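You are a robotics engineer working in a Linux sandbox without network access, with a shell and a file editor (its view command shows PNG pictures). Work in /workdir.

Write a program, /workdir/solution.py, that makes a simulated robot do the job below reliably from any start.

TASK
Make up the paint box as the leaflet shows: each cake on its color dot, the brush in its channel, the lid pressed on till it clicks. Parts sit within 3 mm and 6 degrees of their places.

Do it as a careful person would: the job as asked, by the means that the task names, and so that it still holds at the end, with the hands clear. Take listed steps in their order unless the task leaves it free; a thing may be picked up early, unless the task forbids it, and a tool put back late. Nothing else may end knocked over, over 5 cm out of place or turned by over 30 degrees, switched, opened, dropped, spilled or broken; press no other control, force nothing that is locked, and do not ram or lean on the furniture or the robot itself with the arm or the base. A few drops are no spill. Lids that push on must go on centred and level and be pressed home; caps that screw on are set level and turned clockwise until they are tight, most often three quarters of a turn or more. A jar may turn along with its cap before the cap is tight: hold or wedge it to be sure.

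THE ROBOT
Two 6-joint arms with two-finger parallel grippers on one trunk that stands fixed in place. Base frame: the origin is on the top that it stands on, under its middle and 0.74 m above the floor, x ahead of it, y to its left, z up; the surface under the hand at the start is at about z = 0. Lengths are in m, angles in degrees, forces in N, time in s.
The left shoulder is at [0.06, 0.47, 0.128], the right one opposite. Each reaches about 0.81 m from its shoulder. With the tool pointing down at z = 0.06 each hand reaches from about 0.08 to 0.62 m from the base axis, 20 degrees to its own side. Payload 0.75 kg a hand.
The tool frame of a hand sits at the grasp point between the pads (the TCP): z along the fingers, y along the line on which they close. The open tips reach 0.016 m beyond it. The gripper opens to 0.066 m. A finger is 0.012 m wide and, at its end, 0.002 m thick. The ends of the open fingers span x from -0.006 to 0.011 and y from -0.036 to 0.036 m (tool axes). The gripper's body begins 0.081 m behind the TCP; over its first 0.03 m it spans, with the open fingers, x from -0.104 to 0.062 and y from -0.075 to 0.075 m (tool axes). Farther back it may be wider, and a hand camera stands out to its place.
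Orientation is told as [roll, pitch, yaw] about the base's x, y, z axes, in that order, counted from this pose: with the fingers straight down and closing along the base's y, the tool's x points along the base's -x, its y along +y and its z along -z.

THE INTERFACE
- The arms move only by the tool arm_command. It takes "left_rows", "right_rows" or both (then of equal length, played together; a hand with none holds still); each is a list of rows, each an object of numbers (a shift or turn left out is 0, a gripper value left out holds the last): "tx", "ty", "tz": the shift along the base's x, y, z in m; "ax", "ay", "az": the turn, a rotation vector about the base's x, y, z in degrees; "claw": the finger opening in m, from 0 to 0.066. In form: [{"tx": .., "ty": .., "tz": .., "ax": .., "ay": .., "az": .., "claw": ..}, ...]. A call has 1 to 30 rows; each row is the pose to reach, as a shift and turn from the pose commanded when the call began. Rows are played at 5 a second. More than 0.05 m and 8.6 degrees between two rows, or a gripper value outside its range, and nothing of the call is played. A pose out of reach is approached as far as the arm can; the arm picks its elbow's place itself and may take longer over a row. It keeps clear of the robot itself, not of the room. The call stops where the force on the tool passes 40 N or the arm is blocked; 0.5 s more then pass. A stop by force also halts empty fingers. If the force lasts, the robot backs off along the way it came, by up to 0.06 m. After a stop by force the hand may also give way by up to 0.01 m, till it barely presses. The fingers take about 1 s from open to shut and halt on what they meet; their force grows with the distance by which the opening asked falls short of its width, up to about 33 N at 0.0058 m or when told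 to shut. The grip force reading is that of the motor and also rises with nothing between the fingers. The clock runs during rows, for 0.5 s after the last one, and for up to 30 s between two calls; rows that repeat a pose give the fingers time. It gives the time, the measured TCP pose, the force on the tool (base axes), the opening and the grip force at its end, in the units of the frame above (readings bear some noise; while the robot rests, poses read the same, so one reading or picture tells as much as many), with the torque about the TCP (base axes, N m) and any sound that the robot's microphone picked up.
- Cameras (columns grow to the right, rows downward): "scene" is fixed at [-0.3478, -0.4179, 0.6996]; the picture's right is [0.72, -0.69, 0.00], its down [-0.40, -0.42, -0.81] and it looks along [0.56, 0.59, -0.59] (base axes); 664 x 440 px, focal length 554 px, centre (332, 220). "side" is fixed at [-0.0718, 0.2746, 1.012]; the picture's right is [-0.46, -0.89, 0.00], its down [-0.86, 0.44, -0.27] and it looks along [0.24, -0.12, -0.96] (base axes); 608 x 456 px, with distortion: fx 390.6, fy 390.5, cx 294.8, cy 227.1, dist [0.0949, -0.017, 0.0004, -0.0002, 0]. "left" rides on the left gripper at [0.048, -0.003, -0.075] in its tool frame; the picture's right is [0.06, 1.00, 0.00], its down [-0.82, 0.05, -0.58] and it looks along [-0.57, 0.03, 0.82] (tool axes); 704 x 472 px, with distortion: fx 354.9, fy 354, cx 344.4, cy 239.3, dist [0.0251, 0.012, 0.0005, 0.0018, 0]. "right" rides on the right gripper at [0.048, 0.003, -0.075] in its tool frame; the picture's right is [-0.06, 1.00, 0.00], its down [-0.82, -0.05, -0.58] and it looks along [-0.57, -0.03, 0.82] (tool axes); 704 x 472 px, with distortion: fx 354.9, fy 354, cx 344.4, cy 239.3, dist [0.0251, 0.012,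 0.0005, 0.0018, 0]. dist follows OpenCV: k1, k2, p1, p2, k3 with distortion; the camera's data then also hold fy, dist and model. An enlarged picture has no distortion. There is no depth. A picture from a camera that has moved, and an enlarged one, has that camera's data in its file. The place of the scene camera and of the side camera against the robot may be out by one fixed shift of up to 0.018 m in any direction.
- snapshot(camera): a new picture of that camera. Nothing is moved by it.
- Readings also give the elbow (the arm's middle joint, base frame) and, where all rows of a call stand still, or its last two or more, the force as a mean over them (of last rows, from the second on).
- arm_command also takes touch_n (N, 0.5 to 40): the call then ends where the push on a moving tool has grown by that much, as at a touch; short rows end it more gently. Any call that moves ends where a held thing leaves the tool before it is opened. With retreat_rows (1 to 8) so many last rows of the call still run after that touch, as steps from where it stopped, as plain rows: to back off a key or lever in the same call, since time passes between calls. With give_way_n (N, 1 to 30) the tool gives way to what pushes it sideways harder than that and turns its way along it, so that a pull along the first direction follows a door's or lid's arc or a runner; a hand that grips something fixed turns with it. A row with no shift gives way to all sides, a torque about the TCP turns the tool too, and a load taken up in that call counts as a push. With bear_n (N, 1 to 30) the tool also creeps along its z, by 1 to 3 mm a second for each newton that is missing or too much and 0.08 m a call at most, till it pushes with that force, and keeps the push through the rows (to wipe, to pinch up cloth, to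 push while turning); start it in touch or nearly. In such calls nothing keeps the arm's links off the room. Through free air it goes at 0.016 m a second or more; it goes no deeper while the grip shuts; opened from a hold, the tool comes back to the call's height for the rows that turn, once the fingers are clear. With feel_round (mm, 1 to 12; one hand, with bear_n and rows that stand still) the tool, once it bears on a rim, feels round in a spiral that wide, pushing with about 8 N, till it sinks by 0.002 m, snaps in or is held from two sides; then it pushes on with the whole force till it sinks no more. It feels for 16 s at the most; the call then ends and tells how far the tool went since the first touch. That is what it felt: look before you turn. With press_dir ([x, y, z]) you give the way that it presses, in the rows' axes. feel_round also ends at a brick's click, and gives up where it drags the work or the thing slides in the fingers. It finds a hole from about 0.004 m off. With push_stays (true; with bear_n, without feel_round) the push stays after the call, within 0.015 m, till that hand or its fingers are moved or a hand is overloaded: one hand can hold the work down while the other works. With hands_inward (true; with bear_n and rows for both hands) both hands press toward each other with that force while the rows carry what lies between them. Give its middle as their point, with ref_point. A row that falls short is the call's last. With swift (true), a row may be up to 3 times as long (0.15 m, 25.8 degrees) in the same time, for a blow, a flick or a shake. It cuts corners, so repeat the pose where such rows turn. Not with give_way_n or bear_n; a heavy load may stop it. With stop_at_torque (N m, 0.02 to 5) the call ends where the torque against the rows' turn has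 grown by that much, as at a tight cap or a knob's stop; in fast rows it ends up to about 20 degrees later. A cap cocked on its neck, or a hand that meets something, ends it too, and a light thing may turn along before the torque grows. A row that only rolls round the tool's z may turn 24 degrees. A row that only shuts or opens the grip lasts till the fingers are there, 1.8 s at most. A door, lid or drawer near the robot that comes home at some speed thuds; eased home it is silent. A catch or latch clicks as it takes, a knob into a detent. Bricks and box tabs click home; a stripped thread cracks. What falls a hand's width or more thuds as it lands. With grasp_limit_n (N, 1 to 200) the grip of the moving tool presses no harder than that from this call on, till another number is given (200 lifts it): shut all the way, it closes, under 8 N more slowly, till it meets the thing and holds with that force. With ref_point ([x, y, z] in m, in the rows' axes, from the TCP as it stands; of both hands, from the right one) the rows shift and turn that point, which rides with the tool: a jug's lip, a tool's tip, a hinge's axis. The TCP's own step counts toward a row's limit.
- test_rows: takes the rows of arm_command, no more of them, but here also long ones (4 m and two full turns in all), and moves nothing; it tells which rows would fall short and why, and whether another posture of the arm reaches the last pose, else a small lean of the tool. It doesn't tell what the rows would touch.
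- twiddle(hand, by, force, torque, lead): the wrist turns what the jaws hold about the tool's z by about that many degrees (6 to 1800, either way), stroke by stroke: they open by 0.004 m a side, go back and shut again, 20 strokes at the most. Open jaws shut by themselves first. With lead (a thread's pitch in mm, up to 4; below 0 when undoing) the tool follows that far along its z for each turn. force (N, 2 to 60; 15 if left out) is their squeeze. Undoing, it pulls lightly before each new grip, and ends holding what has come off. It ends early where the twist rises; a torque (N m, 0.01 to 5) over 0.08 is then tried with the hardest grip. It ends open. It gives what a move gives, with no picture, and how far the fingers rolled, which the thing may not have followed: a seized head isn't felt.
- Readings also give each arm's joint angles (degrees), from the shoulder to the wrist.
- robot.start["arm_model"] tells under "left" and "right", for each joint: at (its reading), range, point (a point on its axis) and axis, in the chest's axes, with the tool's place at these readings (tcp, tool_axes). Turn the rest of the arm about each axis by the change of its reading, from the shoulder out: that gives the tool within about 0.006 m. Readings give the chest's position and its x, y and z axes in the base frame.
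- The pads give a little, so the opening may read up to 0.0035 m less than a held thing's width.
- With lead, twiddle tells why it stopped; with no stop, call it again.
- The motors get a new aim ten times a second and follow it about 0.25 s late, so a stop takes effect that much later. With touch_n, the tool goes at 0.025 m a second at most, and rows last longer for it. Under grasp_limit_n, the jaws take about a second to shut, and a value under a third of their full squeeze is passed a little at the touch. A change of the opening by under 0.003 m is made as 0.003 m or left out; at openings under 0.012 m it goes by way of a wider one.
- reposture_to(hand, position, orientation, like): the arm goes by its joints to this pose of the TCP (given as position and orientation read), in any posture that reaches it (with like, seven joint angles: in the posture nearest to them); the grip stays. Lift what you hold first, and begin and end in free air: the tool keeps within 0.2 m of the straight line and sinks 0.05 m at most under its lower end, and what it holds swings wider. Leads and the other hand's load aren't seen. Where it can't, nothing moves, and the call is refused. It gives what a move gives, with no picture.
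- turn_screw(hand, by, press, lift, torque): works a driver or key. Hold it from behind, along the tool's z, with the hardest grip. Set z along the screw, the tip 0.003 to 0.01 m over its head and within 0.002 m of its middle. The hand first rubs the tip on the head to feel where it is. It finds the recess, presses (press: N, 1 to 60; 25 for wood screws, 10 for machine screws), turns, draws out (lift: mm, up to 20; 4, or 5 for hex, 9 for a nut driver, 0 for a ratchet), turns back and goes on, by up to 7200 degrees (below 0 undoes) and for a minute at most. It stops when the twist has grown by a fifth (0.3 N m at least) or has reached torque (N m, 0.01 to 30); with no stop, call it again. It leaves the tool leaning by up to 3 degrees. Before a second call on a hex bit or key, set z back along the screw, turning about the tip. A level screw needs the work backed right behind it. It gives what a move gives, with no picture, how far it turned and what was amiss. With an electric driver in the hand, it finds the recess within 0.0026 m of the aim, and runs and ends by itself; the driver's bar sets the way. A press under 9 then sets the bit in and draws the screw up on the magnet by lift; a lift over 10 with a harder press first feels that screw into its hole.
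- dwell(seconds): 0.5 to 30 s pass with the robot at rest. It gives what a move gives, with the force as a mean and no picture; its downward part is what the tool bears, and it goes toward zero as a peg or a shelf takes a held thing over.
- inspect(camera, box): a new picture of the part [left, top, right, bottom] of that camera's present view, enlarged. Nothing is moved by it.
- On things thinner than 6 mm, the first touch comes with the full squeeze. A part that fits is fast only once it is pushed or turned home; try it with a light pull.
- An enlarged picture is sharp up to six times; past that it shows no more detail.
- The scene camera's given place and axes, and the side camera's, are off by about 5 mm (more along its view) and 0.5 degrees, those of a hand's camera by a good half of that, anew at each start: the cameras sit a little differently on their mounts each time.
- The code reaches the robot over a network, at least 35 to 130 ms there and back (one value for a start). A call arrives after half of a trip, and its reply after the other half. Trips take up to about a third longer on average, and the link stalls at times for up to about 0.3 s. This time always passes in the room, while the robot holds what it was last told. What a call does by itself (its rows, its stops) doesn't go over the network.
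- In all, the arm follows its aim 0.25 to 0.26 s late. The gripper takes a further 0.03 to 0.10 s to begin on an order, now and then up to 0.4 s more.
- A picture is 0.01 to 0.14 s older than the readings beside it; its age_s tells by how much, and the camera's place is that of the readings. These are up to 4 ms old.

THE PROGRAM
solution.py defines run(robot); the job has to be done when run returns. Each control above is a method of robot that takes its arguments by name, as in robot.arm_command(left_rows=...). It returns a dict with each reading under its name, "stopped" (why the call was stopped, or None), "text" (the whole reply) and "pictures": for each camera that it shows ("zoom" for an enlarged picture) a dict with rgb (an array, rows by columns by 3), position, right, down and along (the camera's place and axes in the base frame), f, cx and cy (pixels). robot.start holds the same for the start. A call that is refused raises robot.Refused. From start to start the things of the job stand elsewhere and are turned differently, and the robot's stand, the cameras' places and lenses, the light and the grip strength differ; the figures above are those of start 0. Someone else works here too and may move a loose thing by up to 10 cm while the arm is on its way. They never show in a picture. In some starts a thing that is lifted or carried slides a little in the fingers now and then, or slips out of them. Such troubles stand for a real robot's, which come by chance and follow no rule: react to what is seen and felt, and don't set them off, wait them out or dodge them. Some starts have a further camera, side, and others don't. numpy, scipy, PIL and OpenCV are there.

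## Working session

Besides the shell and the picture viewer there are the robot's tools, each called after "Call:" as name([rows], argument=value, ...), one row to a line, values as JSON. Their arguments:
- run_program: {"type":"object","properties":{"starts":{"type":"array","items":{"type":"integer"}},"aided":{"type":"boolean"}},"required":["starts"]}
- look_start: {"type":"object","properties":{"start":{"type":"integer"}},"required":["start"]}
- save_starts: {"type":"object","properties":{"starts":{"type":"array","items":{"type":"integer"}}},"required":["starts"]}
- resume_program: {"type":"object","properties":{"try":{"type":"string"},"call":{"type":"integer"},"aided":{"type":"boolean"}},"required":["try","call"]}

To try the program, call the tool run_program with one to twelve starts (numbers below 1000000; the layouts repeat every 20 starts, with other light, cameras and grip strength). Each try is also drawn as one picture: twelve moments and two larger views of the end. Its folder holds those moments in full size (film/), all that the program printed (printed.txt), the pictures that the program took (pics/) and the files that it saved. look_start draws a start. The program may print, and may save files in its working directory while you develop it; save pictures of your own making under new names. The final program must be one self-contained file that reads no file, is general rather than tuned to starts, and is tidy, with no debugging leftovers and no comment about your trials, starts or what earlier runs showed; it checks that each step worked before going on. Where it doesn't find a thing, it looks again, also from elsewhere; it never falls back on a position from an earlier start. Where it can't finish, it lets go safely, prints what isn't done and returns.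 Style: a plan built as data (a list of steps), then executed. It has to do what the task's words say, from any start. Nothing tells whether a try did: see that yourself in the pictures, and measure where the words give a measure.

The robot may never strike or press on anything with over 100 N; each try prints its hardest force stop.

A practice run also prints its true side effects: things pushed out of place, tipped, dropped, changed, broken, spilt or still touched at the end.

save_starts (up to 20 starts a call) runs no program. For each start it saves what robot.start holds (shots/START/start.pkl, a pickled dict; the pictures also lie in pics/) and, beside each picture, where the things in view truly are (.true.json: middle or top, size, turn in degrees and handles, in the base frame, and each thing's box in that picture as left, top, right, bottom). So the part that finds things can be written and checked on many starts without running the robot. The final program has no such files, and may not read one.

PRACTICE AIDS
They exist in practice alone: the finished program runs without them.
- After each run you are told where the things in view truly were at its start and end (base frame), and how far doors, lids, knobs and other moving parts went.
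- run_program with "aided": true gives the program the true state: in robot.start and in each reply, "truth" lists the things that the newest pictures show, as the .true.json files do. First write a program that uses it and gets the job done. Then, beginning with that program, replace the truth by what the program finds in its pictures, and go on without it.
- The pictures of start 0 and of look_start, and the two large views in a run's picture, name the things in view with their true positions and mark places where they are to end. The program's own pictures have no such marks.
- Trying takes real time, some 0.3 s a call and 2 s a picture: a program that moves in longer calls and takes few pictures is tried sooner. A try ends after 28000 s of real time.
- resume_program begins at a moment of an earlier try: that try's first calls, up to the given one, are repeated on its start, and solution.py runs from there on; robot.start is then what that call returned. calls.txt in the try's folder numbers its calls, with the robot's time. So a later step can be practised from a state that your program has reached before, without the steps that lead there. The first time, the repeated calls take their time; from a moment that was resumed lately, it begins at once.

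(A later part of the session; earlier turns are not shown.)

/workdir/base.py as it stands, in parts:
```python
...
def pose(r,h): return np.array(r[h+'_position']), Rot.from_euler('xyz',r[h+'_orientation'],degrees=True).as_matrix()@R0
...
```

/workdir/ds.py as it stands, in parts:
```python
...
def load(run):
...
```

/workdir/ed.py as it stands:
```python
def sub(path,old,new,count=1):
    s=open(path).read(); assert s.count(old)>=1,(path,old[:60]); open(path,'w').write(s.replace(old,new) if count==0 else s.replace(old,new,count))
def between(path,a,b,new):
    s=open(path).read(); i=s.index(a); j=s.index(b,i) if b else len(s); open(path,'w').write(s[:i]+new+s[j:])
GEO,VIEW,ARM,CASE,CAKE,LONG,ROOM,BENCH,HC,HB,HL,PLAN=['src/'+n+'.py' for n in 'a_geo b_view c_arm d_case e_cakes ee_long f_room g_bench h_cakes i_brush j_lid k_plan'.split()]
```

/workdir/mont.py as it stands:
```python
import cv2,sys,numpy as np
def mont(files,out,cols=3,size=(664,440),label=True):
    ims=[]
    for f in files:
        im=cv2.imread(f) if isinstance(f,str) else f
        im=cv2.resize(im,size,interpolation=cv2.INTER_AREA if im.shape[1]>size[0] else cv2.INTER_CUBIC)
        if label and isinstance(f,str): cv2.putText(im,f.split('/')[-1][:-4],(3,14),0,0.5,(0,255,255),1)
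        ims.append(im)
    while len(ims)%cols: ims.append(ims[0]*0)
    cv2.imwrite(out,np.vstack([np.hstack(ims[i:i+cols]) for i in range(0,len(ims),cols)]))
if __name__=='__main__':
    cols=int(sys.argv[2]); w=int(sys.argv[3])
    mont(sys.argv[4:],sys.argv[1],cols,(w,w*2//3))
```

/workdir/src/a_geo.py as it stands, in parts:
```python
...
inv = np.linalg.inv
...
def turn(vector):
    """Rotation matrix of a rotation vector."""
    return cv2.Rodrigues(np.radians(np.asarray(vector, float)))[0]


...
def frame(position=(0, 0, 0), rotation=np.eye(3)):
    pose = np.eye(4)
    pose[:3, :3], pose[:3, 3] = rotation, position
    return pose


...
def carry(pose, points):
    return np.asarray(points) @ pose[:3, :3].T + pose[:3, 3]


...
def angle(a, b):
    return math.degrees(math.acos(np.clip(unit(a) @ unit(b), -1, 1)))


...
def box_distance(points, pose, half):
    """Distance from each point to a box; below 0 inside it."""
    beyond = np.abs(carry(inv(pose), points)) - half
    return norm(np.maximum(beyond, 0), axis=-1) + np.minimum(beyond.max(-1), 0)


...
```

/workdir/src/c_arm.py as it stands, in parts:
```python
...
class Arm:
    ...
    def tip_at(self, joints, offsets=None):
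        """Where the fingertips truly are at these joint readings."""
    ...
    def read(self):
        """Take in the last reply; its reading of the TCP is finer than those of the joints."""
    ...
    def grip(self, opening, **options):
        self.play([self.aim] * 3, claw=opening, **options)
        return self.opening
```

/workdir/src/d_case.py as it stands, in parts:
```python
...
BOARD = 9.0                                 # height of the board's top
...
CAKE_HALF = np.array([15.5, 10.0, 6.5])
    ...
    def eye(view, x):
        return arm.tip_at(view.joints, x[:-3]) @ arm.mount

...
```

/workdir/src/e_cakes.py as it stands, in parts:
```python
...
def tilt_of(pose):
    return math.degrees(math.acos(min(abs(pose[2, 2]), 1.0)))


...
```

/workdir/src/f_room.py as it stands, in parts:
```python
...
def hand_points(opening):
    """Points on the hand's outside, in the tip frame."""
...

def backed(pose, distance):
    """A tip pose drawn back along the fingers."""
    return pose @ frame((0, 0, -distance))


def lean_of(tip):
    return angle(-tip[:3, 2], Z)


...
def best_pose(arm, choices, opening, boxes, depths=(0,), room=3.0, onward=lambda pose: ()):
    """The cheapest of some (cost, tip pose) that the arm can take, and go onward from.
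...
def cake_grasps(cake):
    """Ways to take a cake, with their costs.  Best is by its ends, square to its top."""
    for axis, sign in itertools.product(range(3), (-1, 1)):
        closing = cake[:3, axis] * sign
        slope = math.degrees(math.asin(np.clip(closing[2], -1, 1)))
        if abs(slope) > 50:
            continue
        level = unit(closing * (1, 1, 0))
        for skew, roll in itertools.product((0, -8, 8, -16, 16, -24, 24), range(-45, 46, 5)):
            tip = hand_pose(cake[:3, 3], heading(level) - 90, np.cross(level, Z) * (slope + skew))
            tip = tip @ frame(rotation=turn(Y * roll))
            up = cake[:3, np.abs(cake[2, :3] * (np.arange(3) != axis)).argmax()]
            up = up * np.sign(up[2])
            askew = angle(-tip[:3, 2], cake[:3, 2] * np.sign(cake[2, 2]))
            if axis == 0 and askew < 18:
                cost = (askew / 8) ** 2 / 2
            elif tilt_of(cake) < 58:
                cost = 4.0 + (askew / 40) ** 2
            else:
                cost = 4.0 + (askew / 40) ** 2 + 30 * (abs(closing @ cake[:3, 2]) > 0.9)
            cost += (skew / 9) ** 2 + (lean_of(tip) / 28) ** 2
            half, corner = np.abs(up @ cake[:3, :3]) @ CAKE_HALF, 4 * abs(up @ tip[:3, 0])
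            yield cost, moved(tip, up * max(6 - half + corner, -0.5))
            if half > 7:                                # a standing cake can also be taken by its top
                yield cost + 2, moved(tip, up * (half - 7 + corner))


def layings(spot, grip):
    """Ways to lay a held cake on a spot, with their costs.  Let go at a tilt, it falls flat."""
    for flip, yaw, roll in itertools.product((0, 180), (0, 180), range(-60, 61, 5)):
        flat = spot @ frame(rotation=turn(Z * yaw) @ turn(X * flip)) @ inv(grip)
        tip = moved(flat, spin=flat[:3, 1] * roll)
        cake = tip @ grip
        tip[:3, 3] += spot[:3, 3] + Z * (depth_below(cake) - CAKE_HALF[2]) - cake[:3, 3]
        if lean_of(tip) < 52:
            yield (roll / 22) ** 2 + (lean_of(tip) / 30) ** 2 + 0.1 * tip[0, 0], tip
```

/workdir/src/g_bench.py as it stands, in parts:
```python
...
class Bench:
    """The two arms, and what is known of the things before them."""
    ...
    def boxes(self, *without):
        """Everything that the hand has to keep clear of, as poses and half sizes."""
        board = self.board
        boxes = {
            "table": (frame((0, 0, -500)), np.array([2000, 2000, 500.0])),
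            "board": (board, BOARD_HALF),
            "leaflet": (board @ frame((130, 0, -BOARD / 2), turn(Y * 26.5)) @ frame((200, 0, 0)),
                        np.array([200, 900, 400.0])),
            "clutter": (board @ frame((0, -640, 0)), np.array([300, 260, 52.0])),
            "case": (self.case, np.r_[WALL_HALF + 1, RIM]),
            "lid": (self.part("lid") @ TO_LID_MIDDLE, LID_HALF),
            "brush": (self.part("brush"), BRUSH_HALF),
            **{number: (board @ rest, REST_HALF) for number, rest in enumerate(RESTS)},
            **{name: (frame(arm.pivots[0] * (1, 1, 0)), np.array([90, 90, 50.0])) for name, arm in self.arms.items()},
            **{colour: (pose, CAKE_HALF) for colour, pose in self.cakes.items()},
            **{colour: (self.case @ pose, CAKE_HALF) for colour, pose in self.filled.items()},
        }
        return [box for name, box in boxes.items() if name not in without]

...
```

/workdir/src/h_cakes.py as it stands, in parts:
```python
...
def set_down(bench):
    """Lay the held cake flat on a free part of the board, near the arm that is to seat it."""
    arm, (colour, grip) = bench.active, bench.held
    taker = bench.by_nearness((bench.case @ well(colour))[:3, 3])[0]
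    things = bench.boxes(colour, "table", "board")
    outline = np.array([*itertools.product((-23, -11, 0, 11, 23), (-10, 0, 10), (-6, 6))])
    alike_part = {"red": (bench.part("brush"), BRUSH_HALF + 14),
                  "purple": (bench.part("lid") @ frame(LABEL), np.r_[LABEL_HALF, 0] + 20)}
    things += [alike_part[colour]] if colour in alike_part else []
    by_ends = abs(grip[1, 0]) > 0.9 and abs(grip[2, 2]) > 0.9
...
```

View /workdir/runs/035_start134/film.png

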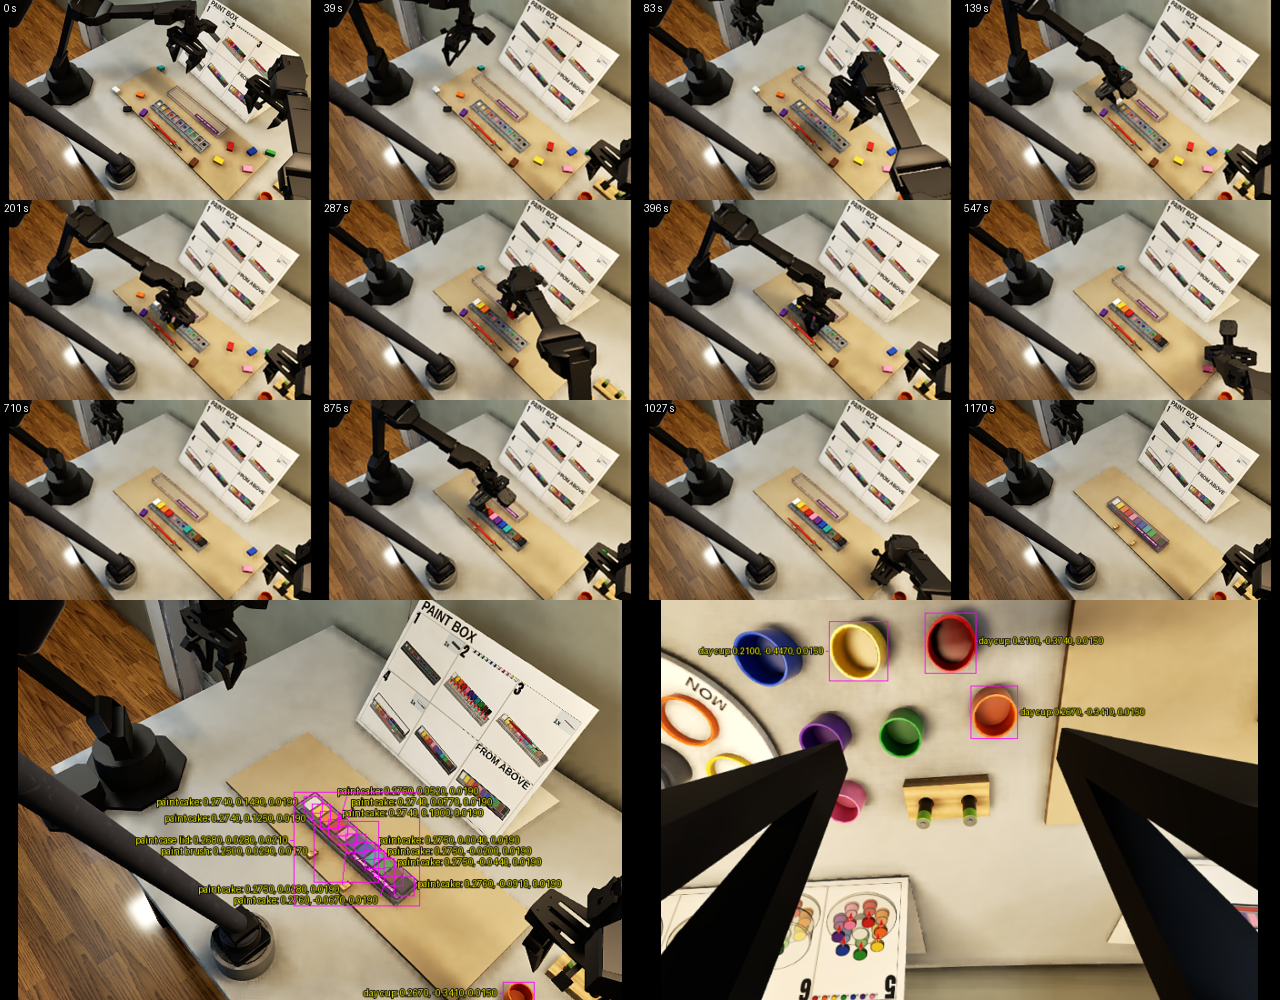

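```bash
cd /workdir && cat ed.py lib.py | head -60; cat src/a_geo.py | sed -n 1,114p; grep -n "clearance(" src/*.py
```

```text
def sub(path,old,new,count=1):
    s=open(path).read(); assert s.count(old)>=1,(path,old[:60]); open(path,'w').write(s.replace(old,new) if count==0 else s.replace(old,new,count))
def between(path,a,b,new):
    s=open(path).read(); i=s.index(a); j=s.index(b,i) if b else len(s); open(path,'w').write(s[:i]+new+s[j:])
GEO,VIEW,ARM,CASE,CAKE,LONG,ROOM,BENCH,HC,HB,HL,PLAN=['src/'+n+'.py' for n in 'a_geo b_view c_arm d_case e_cakes ee_long f_room g_bench h_cakes i_brush j_lid k_plan'.split()]
import glob,pickle,os
for _f in sorted(glob.glob('/workdir/src/*.py')): exec(compile(open(_f).read(),_f,'exec'))
np.set_printoptions(precision=2,suppress=True,linewidth=200)
class Fake:
    def __init__(s,start): s.start=start
def mkview(arm,p,opening):
    arm.note(camera_pose(p)@inv(arm.told_mount)); tip=arm.tip
    if 'dist' in p:
        c=np.array([p['cx']-.5,p['cy']-.5]); K=np.array([[p['f'],0,c[0]],[0,p['fy'],c[1]],[0,0,1]]); K2=K.copy(); K2[1,1]=p['f']
        p=dict(p,rgb=cv2.undistort(p['rgb'],K,np.array(p['dist']),None,K2))
    return View(p,arm.joints.copy(),tip@arm.mount,tip,opening)
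def bgr(v): return np.clip(v.rgb[...,::-1],0,255).astype(np.uint8).copy()
def dotsat(im,px,col=(0,0,255),r=1.2):
    for u in np.clip(px,-3000,3000): cv2.circle(im,tuple(int(a) for a in u*16),int(r*16),col,-1,16,4)
"""Make up the paint box: cakes on their dots, brush in its channel, lid pressed on.

Each arm first calibrates itself on the case with its hand camera.  Every grasp and
every placement is then aimed by fitting the known shapes of the parts to fresh
pictures, and is checked before the next one.  Lengths are in mm, angles in degrees.
"""
import collections
import contextlib
import copy
import itertools
import math
import re

import cv2
import numpy as np

# ------------------------------------------------------------------ geometry

X, Y, Z = np.eye(3)
DOWN = np.diag([-1.0, 1.0, -1.0])
SIGNS = np.array(list(itertools.product((-1.0, 1.0), repeat=3)))
inv = np.linalg.inv
norm = np.linalg.norm


class Trouble(Exception):
    """A step didn't work out; the message says what was seen or felt."""


def turn(vector):
    """Rotation matrix of a rotation vector."""
    return cv2.Rodrigues(np.radians(np.asarray(vector, float)))[0]


def turn_vector(rotation):
    return np.degrees(cv2.Rodrigues(np.ascontiguousarray(rotation))[0].ravel())


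def frame(position=(0, 0, 0), rotation=np.eye(3)):
    pose = np.eye(4)
    pose[:3, :3], pose[:3, 3] = rotation, position
    return pose


def nudge(six):
    return frame(six[:3], turn(six[3:]))


def moved(pose, shift=(0, 0, 0), spin=(0, 0, 0)):
    """The pose shifted, and turned about its own origin, in the outer frame's axes."""
    return frame(pose[:3, 3] + shift, turn(spin) @ pose[:3, :3])


def gap(goal, pose):
    """The shift and the turn that take the pose to the goal."""
    return np.r_[goal[:3, 3] - pose[:3, 3], turn_vector(goal[:3, :3] @ pose[:3, :3].T)]


def carry(pose, points):
    return np.asarray(points) @ pose[:3, :3].T + pose[:3, 3]


def unit(vectors):
    return vectors / np.maximum(norm(vectors, axis=-1, keepdims=True), 1e-9)


def angle(a, b):
    return math.degrees(math.acos(np.clip(unit(a) @ unit(b), -1, 1)))


def spin_onto(a, b):
    """The least turn that takes one direction to another."""
    return unit(np.cross(a, b)) * angle(a, b)


def heading(vector):
    return math.degrees(math.atan2(vector[1], vector[0]))


def along(start, end, count):
    """Points spread evenly over a segment."""
    share = (np.arange(count)[:, None] + 0.5) / count
    return np.asarray(start, float) * (1 - share) + np.asarray(end, float) * share


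def box_distance(points, pose, half):
    """Distance from each point to a box; below 0 inside it."""
    beyond = np.abs(carry(inv(pose), points)) - half
    return norm(np.maximum(beyond, 0), axis=-1) + np.minimum(beyond.max(-1), 0)


def hidden(points, eye, pose, half):
    """Which points a box hides from the eye."""
    local = inv(pose)
    start = carry(local, points)
    way = carry(local, eye) - start
    way[np.abs(way) < 1e-9] = 1e-9
    a, b = (-np.asarray(half) - start) / way, (np.asarray(half) - start) / way
    enter, leave = np.minimum(a, b).max(1), np.maximum(a, b).min(1)
    return (enter < leave) & (leave > 0)


def solve(misfit, start, spread, scale=1.0, rounds=4):
    """Robust least squares; the unknowns are expected within `spread` of zero."""
    x = np.array(start, float)
    firmness = 1 / np.asarray(spread, float) ** 2
    for _ in range(rounds):
        errors = misfit(x)
        slopes = np.array([misfit(x + step) - errors for step in np.eye(len(x)) * 0.01]).T * 100
        weighted = slopes.T / (1 + (errors / scale) ** 2)
        x -= np.linalg.solve(weighted @ slopes + np.diag(firmness), weighted @ errors + firmness * x)
    return x


src/f_room.py:17:def clearance(tips, opening, boxes, load=None):
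src/f_room.py:45:    wanted = min(9, *(clearance([pose], arm.opening, boxes, load) - 2 for pose in (start, goal)))
src/f_room.py:50:        spare = clearance([arm.tip_at(joints) for joints in path], arm.opening, boxes, load) - wanted
src/f_room.py:71:        cost += max(room - clearance(tips, width, boxes), 0) ** 2
src/g_bench.py:93:                    if clearance([pose], WIDE, self.boxes()) > 8 and arm.allows(pose):
src/g_bench.py:195:            if clearance([poses[best]], WIDE, self.boxes()) > 10 and self.use(arm).allows(poses[best]):
src/i_brush.py:44:    choices = [(cost, part @ grasp) for cost, grasp in grasps if clearance([part @ grasp], width, boxes) > -2]
```

```bash
cd /workdir && cat > t11.py <<'EOF'
exec(open('ds.py').read())
d,arms=load('runs/035_start134')
for e in d['log']:
    cups=[np.round(t['centre'],3).tolist() for t in (e['truth'] or []) if t['name']=='day cup' and abs(t['centre'][0]-0.275)<0.03 and t['centre'][1]>-0.37]
    if 118<e['i']<134 and cups: print(e['i'],e['n'],e['h'],cups)
EOF
python3 t11.py; cat src/i_brush.py src/j_lid.py
```

```text
128 867 right [[0.267, -0.341, 0.015]]
# ------------------------------------------------------------------ placing the brush

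BRUSH_SEAT = frame((CHANNEL, 0.6, FLOOR + BRUSH_HALF[2]))
BRUSH_LINE = along(-Y * BRUSH_HALF, Y * BRUSH_HALF, 12)


def refit(bench, name, views):
    """Fit the brush or the lid to fresh views, starting from its known pose."""
    pose, share = track(views, EDGES[name], bench.parts[name], [2, 2, 1, 1, 0.5, 1], (4, 2, 1, 0.6), 5)
    say("  refit", name, gap(pose, bench.parts[name]), share)
    if share < 0.55:
        raise Trouble(f"the {name} wasn't at its place any more")
    bench.parts[name] = pose
    return pose


def check_long_grip(bench):
    """See how the held brush or lid sits between the fingers; it can slide and swing along them."""
    arm, (name, grip) = bench.active, bench.held
    view, best = arm.look(), (None, 0.0)
    for shift, swing in itertools.product((0, -6, 6), (0, -4, 4, -8, 8)):
        guess = view.tip @ moved(grip, X * shift, Y * swing)
        best = best_fit([best, track([view], EDGES[name], guess, [0.4, 3, 2, 2, 0.3, 0.5], (4, 2, 1, 0.6), 5)])
        if best[1] > 0.8:
            break
    say("  grip", name, gap(inv(view.tip) @ best[0], grip), best[1], arm.opening)
    if best[1] < 0.5:
        raise Trouble(f"the {name} isn't seen between the fingers")
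    bench.held = name, inv(view.tip) @ best[0]
    return view


def pick_long(bench, name, grasps, targets, width, spare):
    """Take the brush or the lid by the best (cost, grasp in its frame) that also reaches the targets."""
    def squared(grasp):
        grip = inv(grasp)
        return moved(grip, -Y * grip[1, 3], spin_onto(grip[:3, 0], Y * np.sign(grip[1, 0])))

    def onward(tip):
        return [target @ inv(squared(inv(part) @ tip)) for target in targets]

    first, part = bench.find_part(name), bench.parts[name]
    boxes = bench.boxes(name)
    choices = [(cost, part @ grasp) for cost, grasp in grasps if clearance([part @ grasp], width, boxes) > -2]
    for arm in bench.by_nearness((part + bench.case)[:3, 3] / 2):
        with contextlib.suppress(Trouble):
            tip = best_pose(bench.use(arm), choices, width + spare, boxes, (0, 15, 38), 2.5, onward)
            break
    else:
        raise Trouble(f"neither hand can bring the {name} to the case")
    grasp = inv(part) @ tip
    view = bench.view_from(arm, backed(tip, 38))
    refit(bench, name, [view])
    part = refit(bench, name, [first, view])
    bench.held = name, squared(inv(part) @ take(bench, name, part @ grasp, width, spare))
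    arm.go(moved(arm.tip, Z * 12), moved(arm.tip, Z * max(CARRY - arm.tip[2, 3], 20)), pace=14, hold=2)
    check_long_grip(bench)


def place_brush(bench):
    """Lower the brush between the edges of its channel and let it drop in."""
    def set_pose(height):
        """The brush so far over the rim, rolled so that the fingers lean away from the cakes."""
        return bench.case @ moved(BRUSH_SEAT, (-0.8, 0, RIM - FLOOR + height), Y * -18)

    def over(height):
        return set_pose(height) @ inv(bench.held[1])

    if brush_is_in(bench):
        return
    grasps = [(0.5 * (yaw < 0) + ((y + 20) / 25) ** 2 + (roll / 15) ** 2 + (pitch / 15) ** 2,
               hand_pose((0, y, 0), yaw, X * pitch + Y * roll) @ frame(Z * 3))
              for yaw in (90, -90) for y in (-20, 0, 20) for roll in (0, 8, 15, -15) for pitch in (0, 12, -12, 24, -24)]
    pick_long(bench, "brush", grasps, [set_pose(0), set_pose(32)], 2 * BRUSH_HALF[0], 14)
    arm = bench.active
    travel(arm, over(32), bench.boxes("brush"), carry(bench.held[1], BRUSH_LINE))
    arm.go(arm.above(over(0), 17), hold=2)
    view = check_long_grip(bench)
    bench.follow_case(view, [(view.tip @ bench.held[1], BRUSH_HALF)])
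    say("  hover", gap(over(17), arm.tip))
    arm.settle(over(0), 1.2)
    arm.lower(over(0), within=0.8)
    arm.settle(over(0), 0.9)
    say("  over", gap(over(0), arm.tip))
    let_go(bench, 4.5)
    arm.go(backed(arm.tip, 14), pace=14)
    arm.go(moved(arm.tip, Z * 22))
    if not brush_is_in(bench):
        raise Trouble("the brush doesn't lie in its channel")


def brush_is_in(bench):
    """Whether the brush is seen from above to lie in its channel."""
    def plain_edges(view, pose):
        return Edges([brush_edges(view, pose).rows])

    view = bench.in_case(bench.find_case())
    pose, share = track([view], plain_edges, BRUSH_SEAT, [2, 3, 0.01, 0.01, 0.01, 1], (4, 2, 1), 5)
    off = gap(pose, BRUSH_SEAT)
    say("BRUSH", off, share)
    if share > 0.6:
        bench.parts["brush"] = bench.case @ pose
    return share > 0.6 and norm(off[:2]) < 3 and abs(off[5]) < 1.5


# ------------------------------------------------------------------ closing the lid

LID_SEAT = frame((0, 0, 20.5))
LID_PROUD = 1.2         # how much higher it lies till it is pressed home
LID_INSIDE = WALL_HALF + 0.8
LID_TILT = (4.0, 1.0)   # as it goes on: about its length and about its width
OUTSET = 2.2            # of its low corner from the case's walls


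def put_lid(bench):
    """Dip one corner of the lid over the case's corner, slide it against the walls and let go."""
    def dipped(outset, height):
        """The tip pose with the lid's low corner so far outside the case's corner and over its rim."""
        corner = np.r_[toward * (WALL_HALF + outset), RIM + height]
        return bench.case @ frame(corner, tilt) @ frame(-low) @ inv(bench.held[1])

    def state():
        """The low corner's two outsets and its height."""
        corner = carry(inv(bench.case) @ arm.tip @ bench.held[1], low)
        return np.r_[toward * corner[:2] - WALL_HALF, corner[2] - RIM]

    bench.find_case()
    grasps = [((pitch / 15) ** 2 + 0.1 * (yaw > 0), hand_pose((0, 0, -10), yaw, X * pitch))
              for yaw, pitch in itertools.product((90, -90), (0, 10, -10, 20, -20, 30, -30))]
    seat = bench.case @ LID_SEAT
    pick_long(bench, "lid", grasps, [seat, moved(seat, Z * 35)], 2 * LID_HALF[0], 8)
    arm = bench.active
    toward = np.array([-1, arm.side])
    low = np.r_[toward * LID_INSIDE, -2 * LID_HALF[2]]
    tilt = turn(Y * toward[0] * LID_TILT[0]) @ turn(X * -toward[1] * LID_TILT[1])
    travel(arm, dipped(OUTSET, 30), bench.boxes("lid"), carry(bench.held[1] @ TO_LID_MIDDLE, SIGNS * LID_HALF), pace=16)
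    arm.go(arm.above(dipped(OUTSET, -4), 19), hold=2)
    bench.follow_case(check_long_grip(bench))
    point = carry(bench.held[1], low * (1, 0, 1))
    say("  hover", state())
    arm.settle(dipped(OUTSET, 0), 1.0, point)
    arm.inch(dipped(OUTSET, 4), point)
    arm.settle(dipped(OUTSET, 0), 0.8, point)
    say("  near", state())
    arm.clicked = False
    for depth in (3.6, 4.2, 5.5):
        arm.inch(dipped(OUTSET, -depth), point, touching=True, rows=3)
        say("  dipped", state(), arm.reply[arm.name + "_wrist_force"])
        if state()[2] < -2.4:
            break
    slide(arm, dipped, lambda: state()[:2], point, 0.0)
    bench.shut = arm.clicked
    let_go(bench, 9)
    arm.go(backed(arm.tip, 14), backed(arm.tip, 35), pace=14)


def check_lid(bench):
    """See from above that the lid lies level and centred on the case."""
    view = bench.find_case()
    guess = bench.case @ moved(LID_SEAT, Z * LID_PROUD)
    lid, share = track([view], lid_edges, guess, [3, 3, 3, 1, 4, 1], (4, 2, 1, 0.6), 4)
    off = gap(inv(bench.case) @ lid, LID_SEAT)
    say("LID", off, share)
    if share > 0.6:
        bench.parts["lid"] = lid
    if share <= 0.6 or (np.abs(off - np.r_[Z * LID_PROUD / 2, 0, 0, 0]) > (1.5, 1.5, 2.2, 0.7, 2.5, 0.8)).any():
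        raise Trouble("the lid doesn't lie level on the case")


def press_lid(bench, y):
    """Press on the lid with the open fingers, harder by steps, till it clicks."""
    spot = bench.case @ LID_SEAT @ frame(Y * y)
    arm = bench.use(bench.by_nearness(spot[:3, 3])[0])
    tip = spot @ hand_pose((0, 0, 0), -90 * arm.side)
    travel(arm, moved(tip, Z * 30), bench.boxes(), claw=36)
    arm.clicked = False
    arm.go(arm.above(tip, 14))
    arm.lower(moved(tip, Z * 4.5))
    say("  press", y, gap(tip, arm.tip))
    for force in (10, 18, 24, 30):
        if arm.clicked or arm.play([arm.aim] * 10, bear_n=force):
            break
        say("  pressed", force, gap(tip, arm.tip), arm.reply[arm.name + "_wrist_force"])
    bench.shut = arm.clicked
    arm.aim = arm.joints + arm.lead
    arm.go(moved(arm.tip, Z * 45))


def close_lid(bench):
    """Put the lid on, and press it in the middle and if need be at its ends."""
    if not bench.shut:
        put_lid(bench)
    check_lid(bench)
    for y in (0, 90, -90):
        if not bench.shut:
            press_lid(bench, y)
            check_lid(bench)
    if not bench.shut:
        raise Trouble("the lid didn't click")
```

```bash
cd /workdir && cp -r src old/src_034 && python3 - <<'EOF'
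exec(open('ed.py').read())
between(ROOM,'def clearance(','def backed','''def clearances(tips, opening, boxes, load=None):
    """The least room that the hand has from each box at some poses; its upper parts get a wider berth."""
    points = hand_points(opening)
    points = points if load is None else np.vstack([points, load])
    berth = np.tile(0.06 * np.clip(-points[:, 2], 0, 100), len(tips))
    points = np.vstack([carry(tip, points) for tip in tips])
    return np.array([(box_distance(points, *box) - berth).min() for box in boxes])


def clearance(tips, opening, boxes):
    return clearances(tips, opening, boxes).min()


''')
sub(ROOM,'''    wanted = min(9, *(clearance([pose], arm.opening, boxes, load) - 2 for pose in (start, goal)))
''','''    at_ends = clearances([start, goal], arm.opening, boxes, load) - 2
    wanted = np.minimum(at_ends, np.clip(at_ends.min(), 0, 9))
''')
sub(ROOM,'''spare = clearance([arm.tip_at(joints) for joints in path], arm.opening, boxes, load) - wanted''',
'''spare = (clearances([arm.tip_at(joints) for joints in path], arm.opening, boxes, load) - wanted).min()''')
sub(ROOM,'''        for skew, roll in itertools.product((0, -8, 8, -16, 16, -24, 24), range(-45, 46, 5)):
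''','''        skews = [skew for skew in (0, -8, 8, -16, 16, -24, 24) if abs(skew) * CAKE_HALF[axis] < 260]
        for skew, roll in itertools.product(skews, range(-45, 46, 5)):
''')
sub(ROOM,'''            elif tilt_of(cake) < 58:
                cost = 4.0 + (askew / 40) ** 2
            else:
                cost = 4.0 + (askew / 40) ** 2 + 30 * (abs(closing @ cake[:3, 2]) > 0.9)
''','''            else:
                cost = 4.0 + (askew / 40) ** 2 + 6 * (axis == 2)
''')
sub(ROOM,'''    """Ways to lay a held cake on a spot, with their costs.  Let go at a tilt, it falls flat."""
    for flip, yaw, roll in itertools.product((0, 180), (0, 180), range(-60, 61, 5)):
''','''    """Ways to lay a held cake on a spot, with their costs.

    Let go at a tilt, it falls flat.  Held by its two faces, it can only be stood on its side.
    """
    flips = (90, 270) if abs(grip[1, 2]) > 0.9 else (0, 180)
    for flip, yaw, roll in itertools.product(flips, (0, 180), range(-60, 61, 5)):
''')
sub(BENCH,'''        """Everything that the hand has to keep clear of, as poses and half sizes."""
        board = self.board
''','''        """Everything that the hand has to keep clear of, as poses and half sizes.

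        The leaflet's foot is taken to be as near as it can be: behind the board, and behind the cake that is sought.
        """
        board = self.board
        sought = [self.cakes[name] for name in without if name in self.cakes and not self.held]
        foot = max([130, *((inv(board) @ cake)[0, 3] + 16 for cake in sought)])
''')
sub(BENCH,'frame((130, 0, -BOARD / 2), turn(Y * 26.5))','frame((foot, 0, -BOARD / 2), turn(Y * 26.5))')
sub(HC,'"""Lay the held cake flat on a free part','"""Lay the held cake on a free part')
EOF
grep -n "CAKE_HALF =" src/*.py
cat > t12.py <<'EOF'
import sys
exec(open('ds.py').read())
if len(sys.argv)>1:
    for f in sorted(glob.glob('old/src_034/*.py')): exec(open(f).read())
d,arms=load('runs/035_start134')
st=d['log'][79]['state']
b=Bench.__new__(Bench); b.arms=arms; b.case,b.board,b.parts=st['case'],st['board'],st['parts']; b.cakes={}; b.filled={}; b.held=None
for a in arms.values(): a.permits=lambda *x,**k:True
arm=arms['right']
for x in (405,420,440,470):
  for att,R,z in (('flat',np.eye(3),6),('side',turn(X*90),9.5)):
    row=[]
    for yaw in (0,30,60,90,120,150):
        cake=frame((x+10,-250,z),turn(Z*yaw)@R); b.cakes={'green':cake}
        w=lambda pose: 2 * CAKE_HALF[np.abs(pose[:3, 1] @ cake[:3, :3]).argmax()] + 11
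        g=best_pose(arm,list(cake_grasps(cake)),w,b.boxes('green'),(0,15,38),room=2.5)
        ax=np.abs(g[:3,1]@cake[:3,:3]).argmax(); sk=90-angle(g[:3,1],Z)
        row.append('ax%d l%2.0f s%3.0f c%3.0f/%3.0f'%(ax,lean_of(g),sk,clearance([g],w(g),b.boxes('green')),clearance([g],w(g),[b.boxes()[2]])))
    print(x,att,' | '.join(row))
print(b.board[:3,3])
EOF
python3 t12.py old; python3 t12.py
```

```text
src/d_case.py:27:CAKE_HALF = np.array([15.5, 10.0, 6.5])
405 flat ax0 l 8 s -8 c -3/  3 | ax0 l46 s -8 c -1/ -1 | ax0 l21 s  8 c -1/  2 | ax0 l 9 s -8 c -2/  7 | ax1 l46 s -8 c -2/ -1 | ax1 l21 s  8 c -2/  2
405 side ax0 l13 s  8 c  0/  4 | ax0 l25 s  0 c  3/  6 | ax0 l15 s  0 c  3/  9 | ax0 l 5 s  0 c  3/ 11 | ax0 l25 s  0 c  3/  3 | ax0 l20 s  0 c  2/  2
420 flat ax1 l10 s  0 c  3/  3 | ax1 l26 s -8 c -2/ -1 | ax0 l45 s  0 c -2/ -2 | ax0 l10 s  0 c  3/  3 | ax0 l17 s  8 c -4/ -2 | ax1 l46 s -8 c -1/ -1
420 side ax2 l10 s  0 c  5/  5 | ax2 l17 s  8 c  3/  4 | ax0 l17 s -8 c -0/ -0 | ax0 l10 s  0 c  5/  5 | ax0 l17 s  8 c  0/  1 | ax2 l20 s  0 c  3/  3
440 flat ax1 l45 s  0 c-10/-10 | ax1 l50 s-24 c-13/-13 | ax0 l50 s 24 c-14/-14 | ax0 l45 s  0 c-10/-10 | ax0 l50 s-24 c-14/-14 | ax1 l50 s 24 c-13/-13
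440 side ax2 l45 s  0 c -7/ -7 | ax2 l50 s-24 c -9/ -9 | ax0 l50 s 24 c-11/-11 | ax0 l45 s  0 c -7/ -7 | ax0 l50 s-24 c-11/-11 | ax2 l50 s 24 c -9/ -9
470 flat ax1 l45 s  0 c-37/-37 | ax1 l50 s 24 c-39/-39 | ax0 l50 s-24 c-41/-41 | ax0 l45 s  0 c-37/-37 | ax0 l50 s 24 c-41/-41 | ax1 l50 s 24 c-40/-40
470 side ax2 l45 s  0 c-34/-34 | ax2 l50 s 24 c-36/-36 | ax0 l50 s-24 c-38/-38 | ax0 l45 s  0 c-34/-34 | ax0 l50 s 24 c-38/-38 | ax2 l50 s-24 c-36/-36
[299.42  24.66   4.5 ]
405 flat ax0 l 8 s -8 c -3/  3 | ax0 l46 s -8 c -1/ -1 | ax0 l21 s  8 c -1/  2 | ax0 l 9 s -8 c -2/  7 | ax1 l46 s -8 c -2/ -1 | ax1 l21 s  8 c -2/  2
405 side ax0 l13 s  8 c  0/  4 | ax0 l25 s  0 c  3/  6 | ax0 l15 s  0 c  3/  9 | ax0 l 5 s  0 c  3/ 11 | ax0 l25 s  0 c  3/  3 | ax0 l20 s  0 c  2/  2
420 flat ax1 l 5 s  0 c  2/ -6 | ax1 l26 s -8 c -2/ -1 | ax0 l26 s  8 c -1/ -5 | ax0 l 5 s  0 c  2/ -6 | ax1 l13 s -8 c -3/-10 | ax1 l31 s  8 c  1/ -2
420 side ax2 l 5 s  0 c  4/ -5 | ax0 l30 s  0 c  2/ -6 | ax0 l15 s  0 c  3/ -5 | ax0 l 5 s  0 c  4/ -5 | ax2 l30 s  0 c  3/ -3 | ax2 l15 s  0 c  2/ -7
440 flat ax1 l 5 s  0 c  2/-24 | ax1 l21 s  8 c  3/-18 | ax0 l13 s -8 c  2/-23 | ax0 l 5 s  0 c  2/-24 | ax1 l17 s -8 c  3/-23 | ax1 l20 s  0 c  5/-20
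440 side ax0 l13 s -8 c  1/-25 | ax0 l16 s-16 c  2/-24 | ax0 l13 s -8 c  5/-22 | ax0 l 5 s  0 c  4/-22 | ax0 l21 s  8 c  4/-19 | ax0 l17 s 16 c  2/-24
470 flat ax1 l 5 s  0 c  2/-51 | ax1 l26 s -8 c  3/-46 | ax0 l13 s -8 c  2/-50 | ax0 l 5 s  0 c  2/-51 | ax1 l17 s -8 c  3/-49 | ax1 l20 s  0 c  5/-47
470 side ax0 l13 s -8 c  1/-52 | ax0 l16 s-16 c  2/-51 | ax0 l13 s -8 c  5/-49 | ax0 l 5 s  0 c  4/-49 | ax0 l17 s 16 c  2/-46 | ax0 l17 s 16 c  2/-51
[299.42  24.66   4.5 ]
```

```bash
cd /workdir/runs/034_start140/pics && ls *_zoom.png | sort -n | tail -52 | tr '\n' ' ' && python3 ../../../mont.py /tmp/m.png 6 300 $(ls *_zoom.png | sort -n | tail -48 | head -30)
```

```text
681_zoom.png 685_zoom.png 692_zoom.png 697_zoom.png 709_zoom.png 720_zoom.png 724_zoom.png 731_zoom.png 738_zoom.png 744_zoom.png 751_zoom.png 763_zoom.png 767_zoom.png 774_zoom.png 778_zoom.png 788_zoom.png 792_zoom.png 796_zoom.png 800_zoom.png 804_zoom.png 808_zoom.png 814_zoom.png 818_zoom.png 831_zoom.png 835_zoom.png 840_zoom.png 844_zoom.png 848_zoom.png 852_zoom.png 856_zoom.png 862_zoom.png 869_zoom.png 874_zoom.png 883_zoom.png 887_zoom.png 894_zoom.png 899_zoom.png 908_zoom.png 912_zoom.png 920_zoom.png 924_zoom.png 934_zoom.png 938_zoom.png 942_zoom.png 946_zoom.png 951_zoom.png 955_zoom.png 959_zoom.png 966_zoom.png 970_zoom.png 981_zoom.png 993_zoom.png 
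```

View /tmp/m.png

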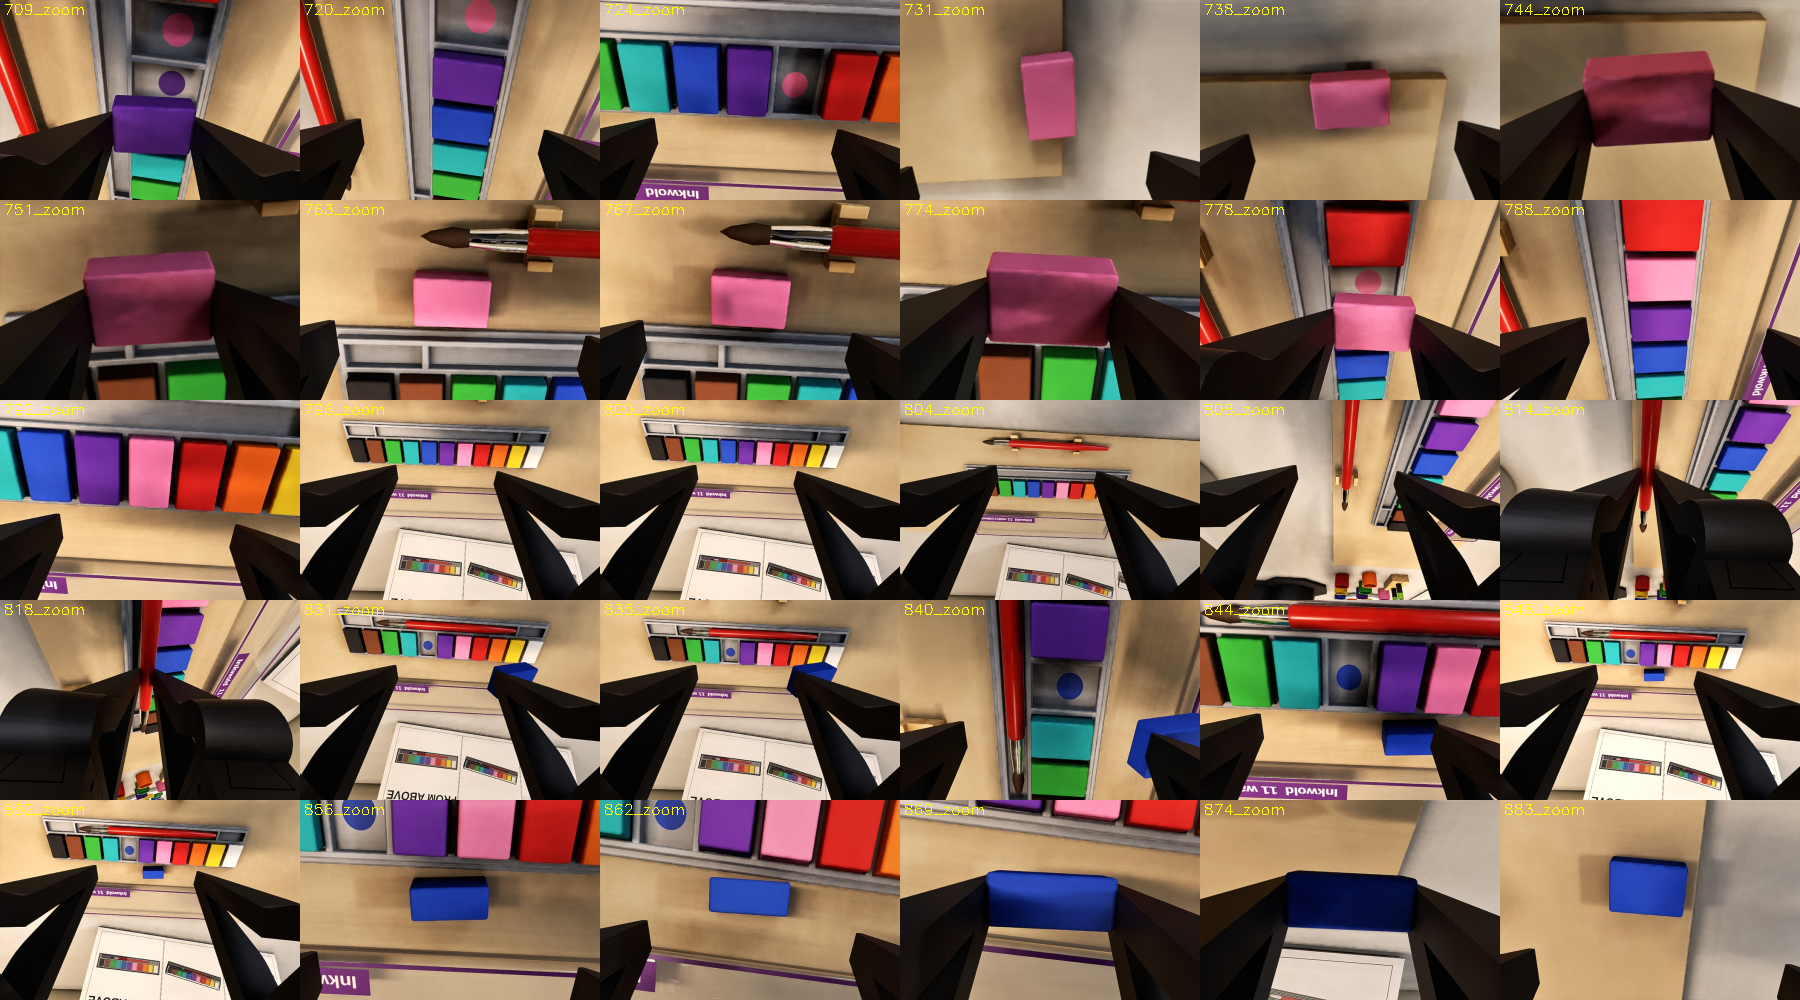

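```bash
cd /workdir && sed -n 1,45p src/d_case.py; grep -n "BRUSH_HALF =" src/*.py; sed -n 1,40p src/ee_long.py; sed -n '/^7[67][0-9] /p' runs/034_start140/calls.txt | tr '\n' ' '
```

```text
# ------------------------------------------------------------------ the case

COLOURS = ["white", "yellow", "orange", "red", "pink", "purple", "blue", "teal", "green", "brown", "black"]
TINTS = {                                   # hue from and to, saturation from and to
    "yellow": (41, 76, 0.5, 1.0),
    "orange": (14, 36, 0.7, 1.0),
    "red": (-14, 11, 0.7, 1.0),
    "pink": (312, 355, 0.075, 0.7),
    "purple": (252, 295, 0.45, 1.0),
    "blue": (212, 248, 0.5, 1.0),
    "teal": (158, 195, 0.45, 1.0),
    "green": (92, 145, 0.45, 1.0),
    "brown": (10, 27, 0.5, 0.9),
    "white": (0, 360, 0.0, 0.17),
    "black": (0, 360, 0.0, 0.5),
}
GREY = np.array([1.03, 1.0, 0.96])          # in warm room light
BOARD = 9.0                                 # height of the board's top
# The case's frame lies under its middle, with x across it toward the wells and y toward white.
CASE_HALF = np.array([29.0, 136.5])
WALL_HALF = np.array([25.6, 133.3])
FLANGE, FLOOR, RIM = 2.5, 3.0, 8.0
WELLS, WELL_HALF = 7.1, np.array([16.2, 10.6])
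CHANNEL, CHANNEL_HALF = -17.4, np.array([5.9, 93.2])
DOT_RADIUS = 6.4
DOTS = np.array([[9.9, 120.0 - 24 * k, 3.5] for k in range(11)])
CAKE_HALF = np.array([15.5, 10.0, 6.5])


def well(colour):
    """Pose of a seated cake in the case's frame."""
    return frame((WELLS, DOTS[COLOURS.index(colour), 1], FLOOR + CAKE_HALF[2]))


def tinted(hsv, colour):
    first, last, least, most = TINTS[colour]
    fits = ((hsv[..., 0] - first) % 360 <= last - first) & (hsv[..., 1] >= least) & (hsv[..., 1] <= most)
    return fits & ~tinted(hsv, "pink") if colour == "white" else fits


def colour_balance(views, case):
    """The gains that give the grey case, as these views show it, the colour for which the tints are meant."""
    points = carry(case, along((CHANNEL, -128, RIM), (CHANNEL, 128, RIM), 50))
    gains = GREY / np.median(np.vstack([view.sample(view.project(points))[view.shows(points, 6)] for view in views]), 0)
    return np.minimum(gains / gains.min(), 1.4)
src/ee_long.py:5:BRUSH_HALF = np.array([4.5, 91.0, 4.5])
# ------------------------------------------------------------------ the brush and the lid

# The brush's frame lies in its middle, with y toward the end of the handle.
HANDLE = np.array([[-53.0, 4.5], [48.0, 4.5], [88.0, 2.4], [91.0, 1.0]])        # y and radius
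BRUSH_HALF = np.array([4.5, 91.0, 4.5])
FROM_RED = (-0.82, 0.41, 0.41)
# The lid's frame lies in the middle of its top, with the label toward -x and -y.
LID_HALF = np.array([29.0, 136.5, 8.5])
LID_LINES = np.array([26.9, 134.5])
LABEL, LABEL_HALF = np.array([-18.3, -70.0, 0.0]), np.array([6.35, 55.0])
FROM_PURPLE = (-0.3, 0.9, -0.4)


def brush_edges(view, pose):
    sight = unit(carry(inv(pose), view.eye[:3, 3]) * (1, 0, 1))
    across = np.cross(Y, sight)
    rows = [Edges.line(Y * (first + 2) + out * thick, Y * last + out * thin, out, FROM_RED, int((last - first) / 3))
            for (first, thick), (last, thin) in zip(HANDLE[:2], HANDLE[1:3]) for out in (across, -across)]
    for y, radius, out in ((HANDLE[0, 0], 3.6, -Y), (HANDLE[-1, 0], 0.0, Y)):
        middle = Y * y + sight * radius
        rows.append(Edges.line(middle - across * 1.2, middle + across * 1.2, out, FROM_RED, 8))
    edges = Edges(rows, ratios=True)
    return edges.only(view.shows(carry(pose, edges.points), 4))


def lid_edges(view, pose):
    rows = []
    for middle, half, sign, counts in ((np.zeros(3), LID_LINES + 1, 1, (12, 45)),
                                       (np.zeros(3), LID_LINES - 1, -1, (12, 45)),
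                                       (LABEL, LABEL_HALF, 1, (8, 16))):
        for (axis, way, across), side in itertools.product(((0, X, Y), (1, Y, X)), (-1, 1)):
            centre, span = middle + across * side * half[1 - axis], way * (half[axis] - 2)
            rows.append(Edges.line(centre - span, centre + span, across * side * sign, FROM_PURPLE, counts[axis]))
    edges = Edges(rows, ratios=True)
    return edges.only(view.shows(carry(pose, edges.points), 4))


def spot_brush(view):
    """The brush's pose in a view that shows the whole of it, and the share of its edges that agree."""
    fits = [(None, 0.0)]
760 947.0 s test_rows 761 948.8 s arm_command 762 950.3 s arm_command 763 950.4 s inspect 764 951.6 s arm_command 765 952.9 s arm_command 766 954.3 s arm_command 767 955.5 s arm_command 768 956.9 s arm_command 769 958.3 s arm_command 770 959.7 s arm_command 771 961.1 s arm_command 772 962.4 s arm_command 773 962.5 s test_rows 774 962.6 s test_rows 775 967.1 s arm_command 776 967.2 s inspect 777 967.4 s test_rows 778 967.6 s test_rows 779 969.0 s arm_command 
```

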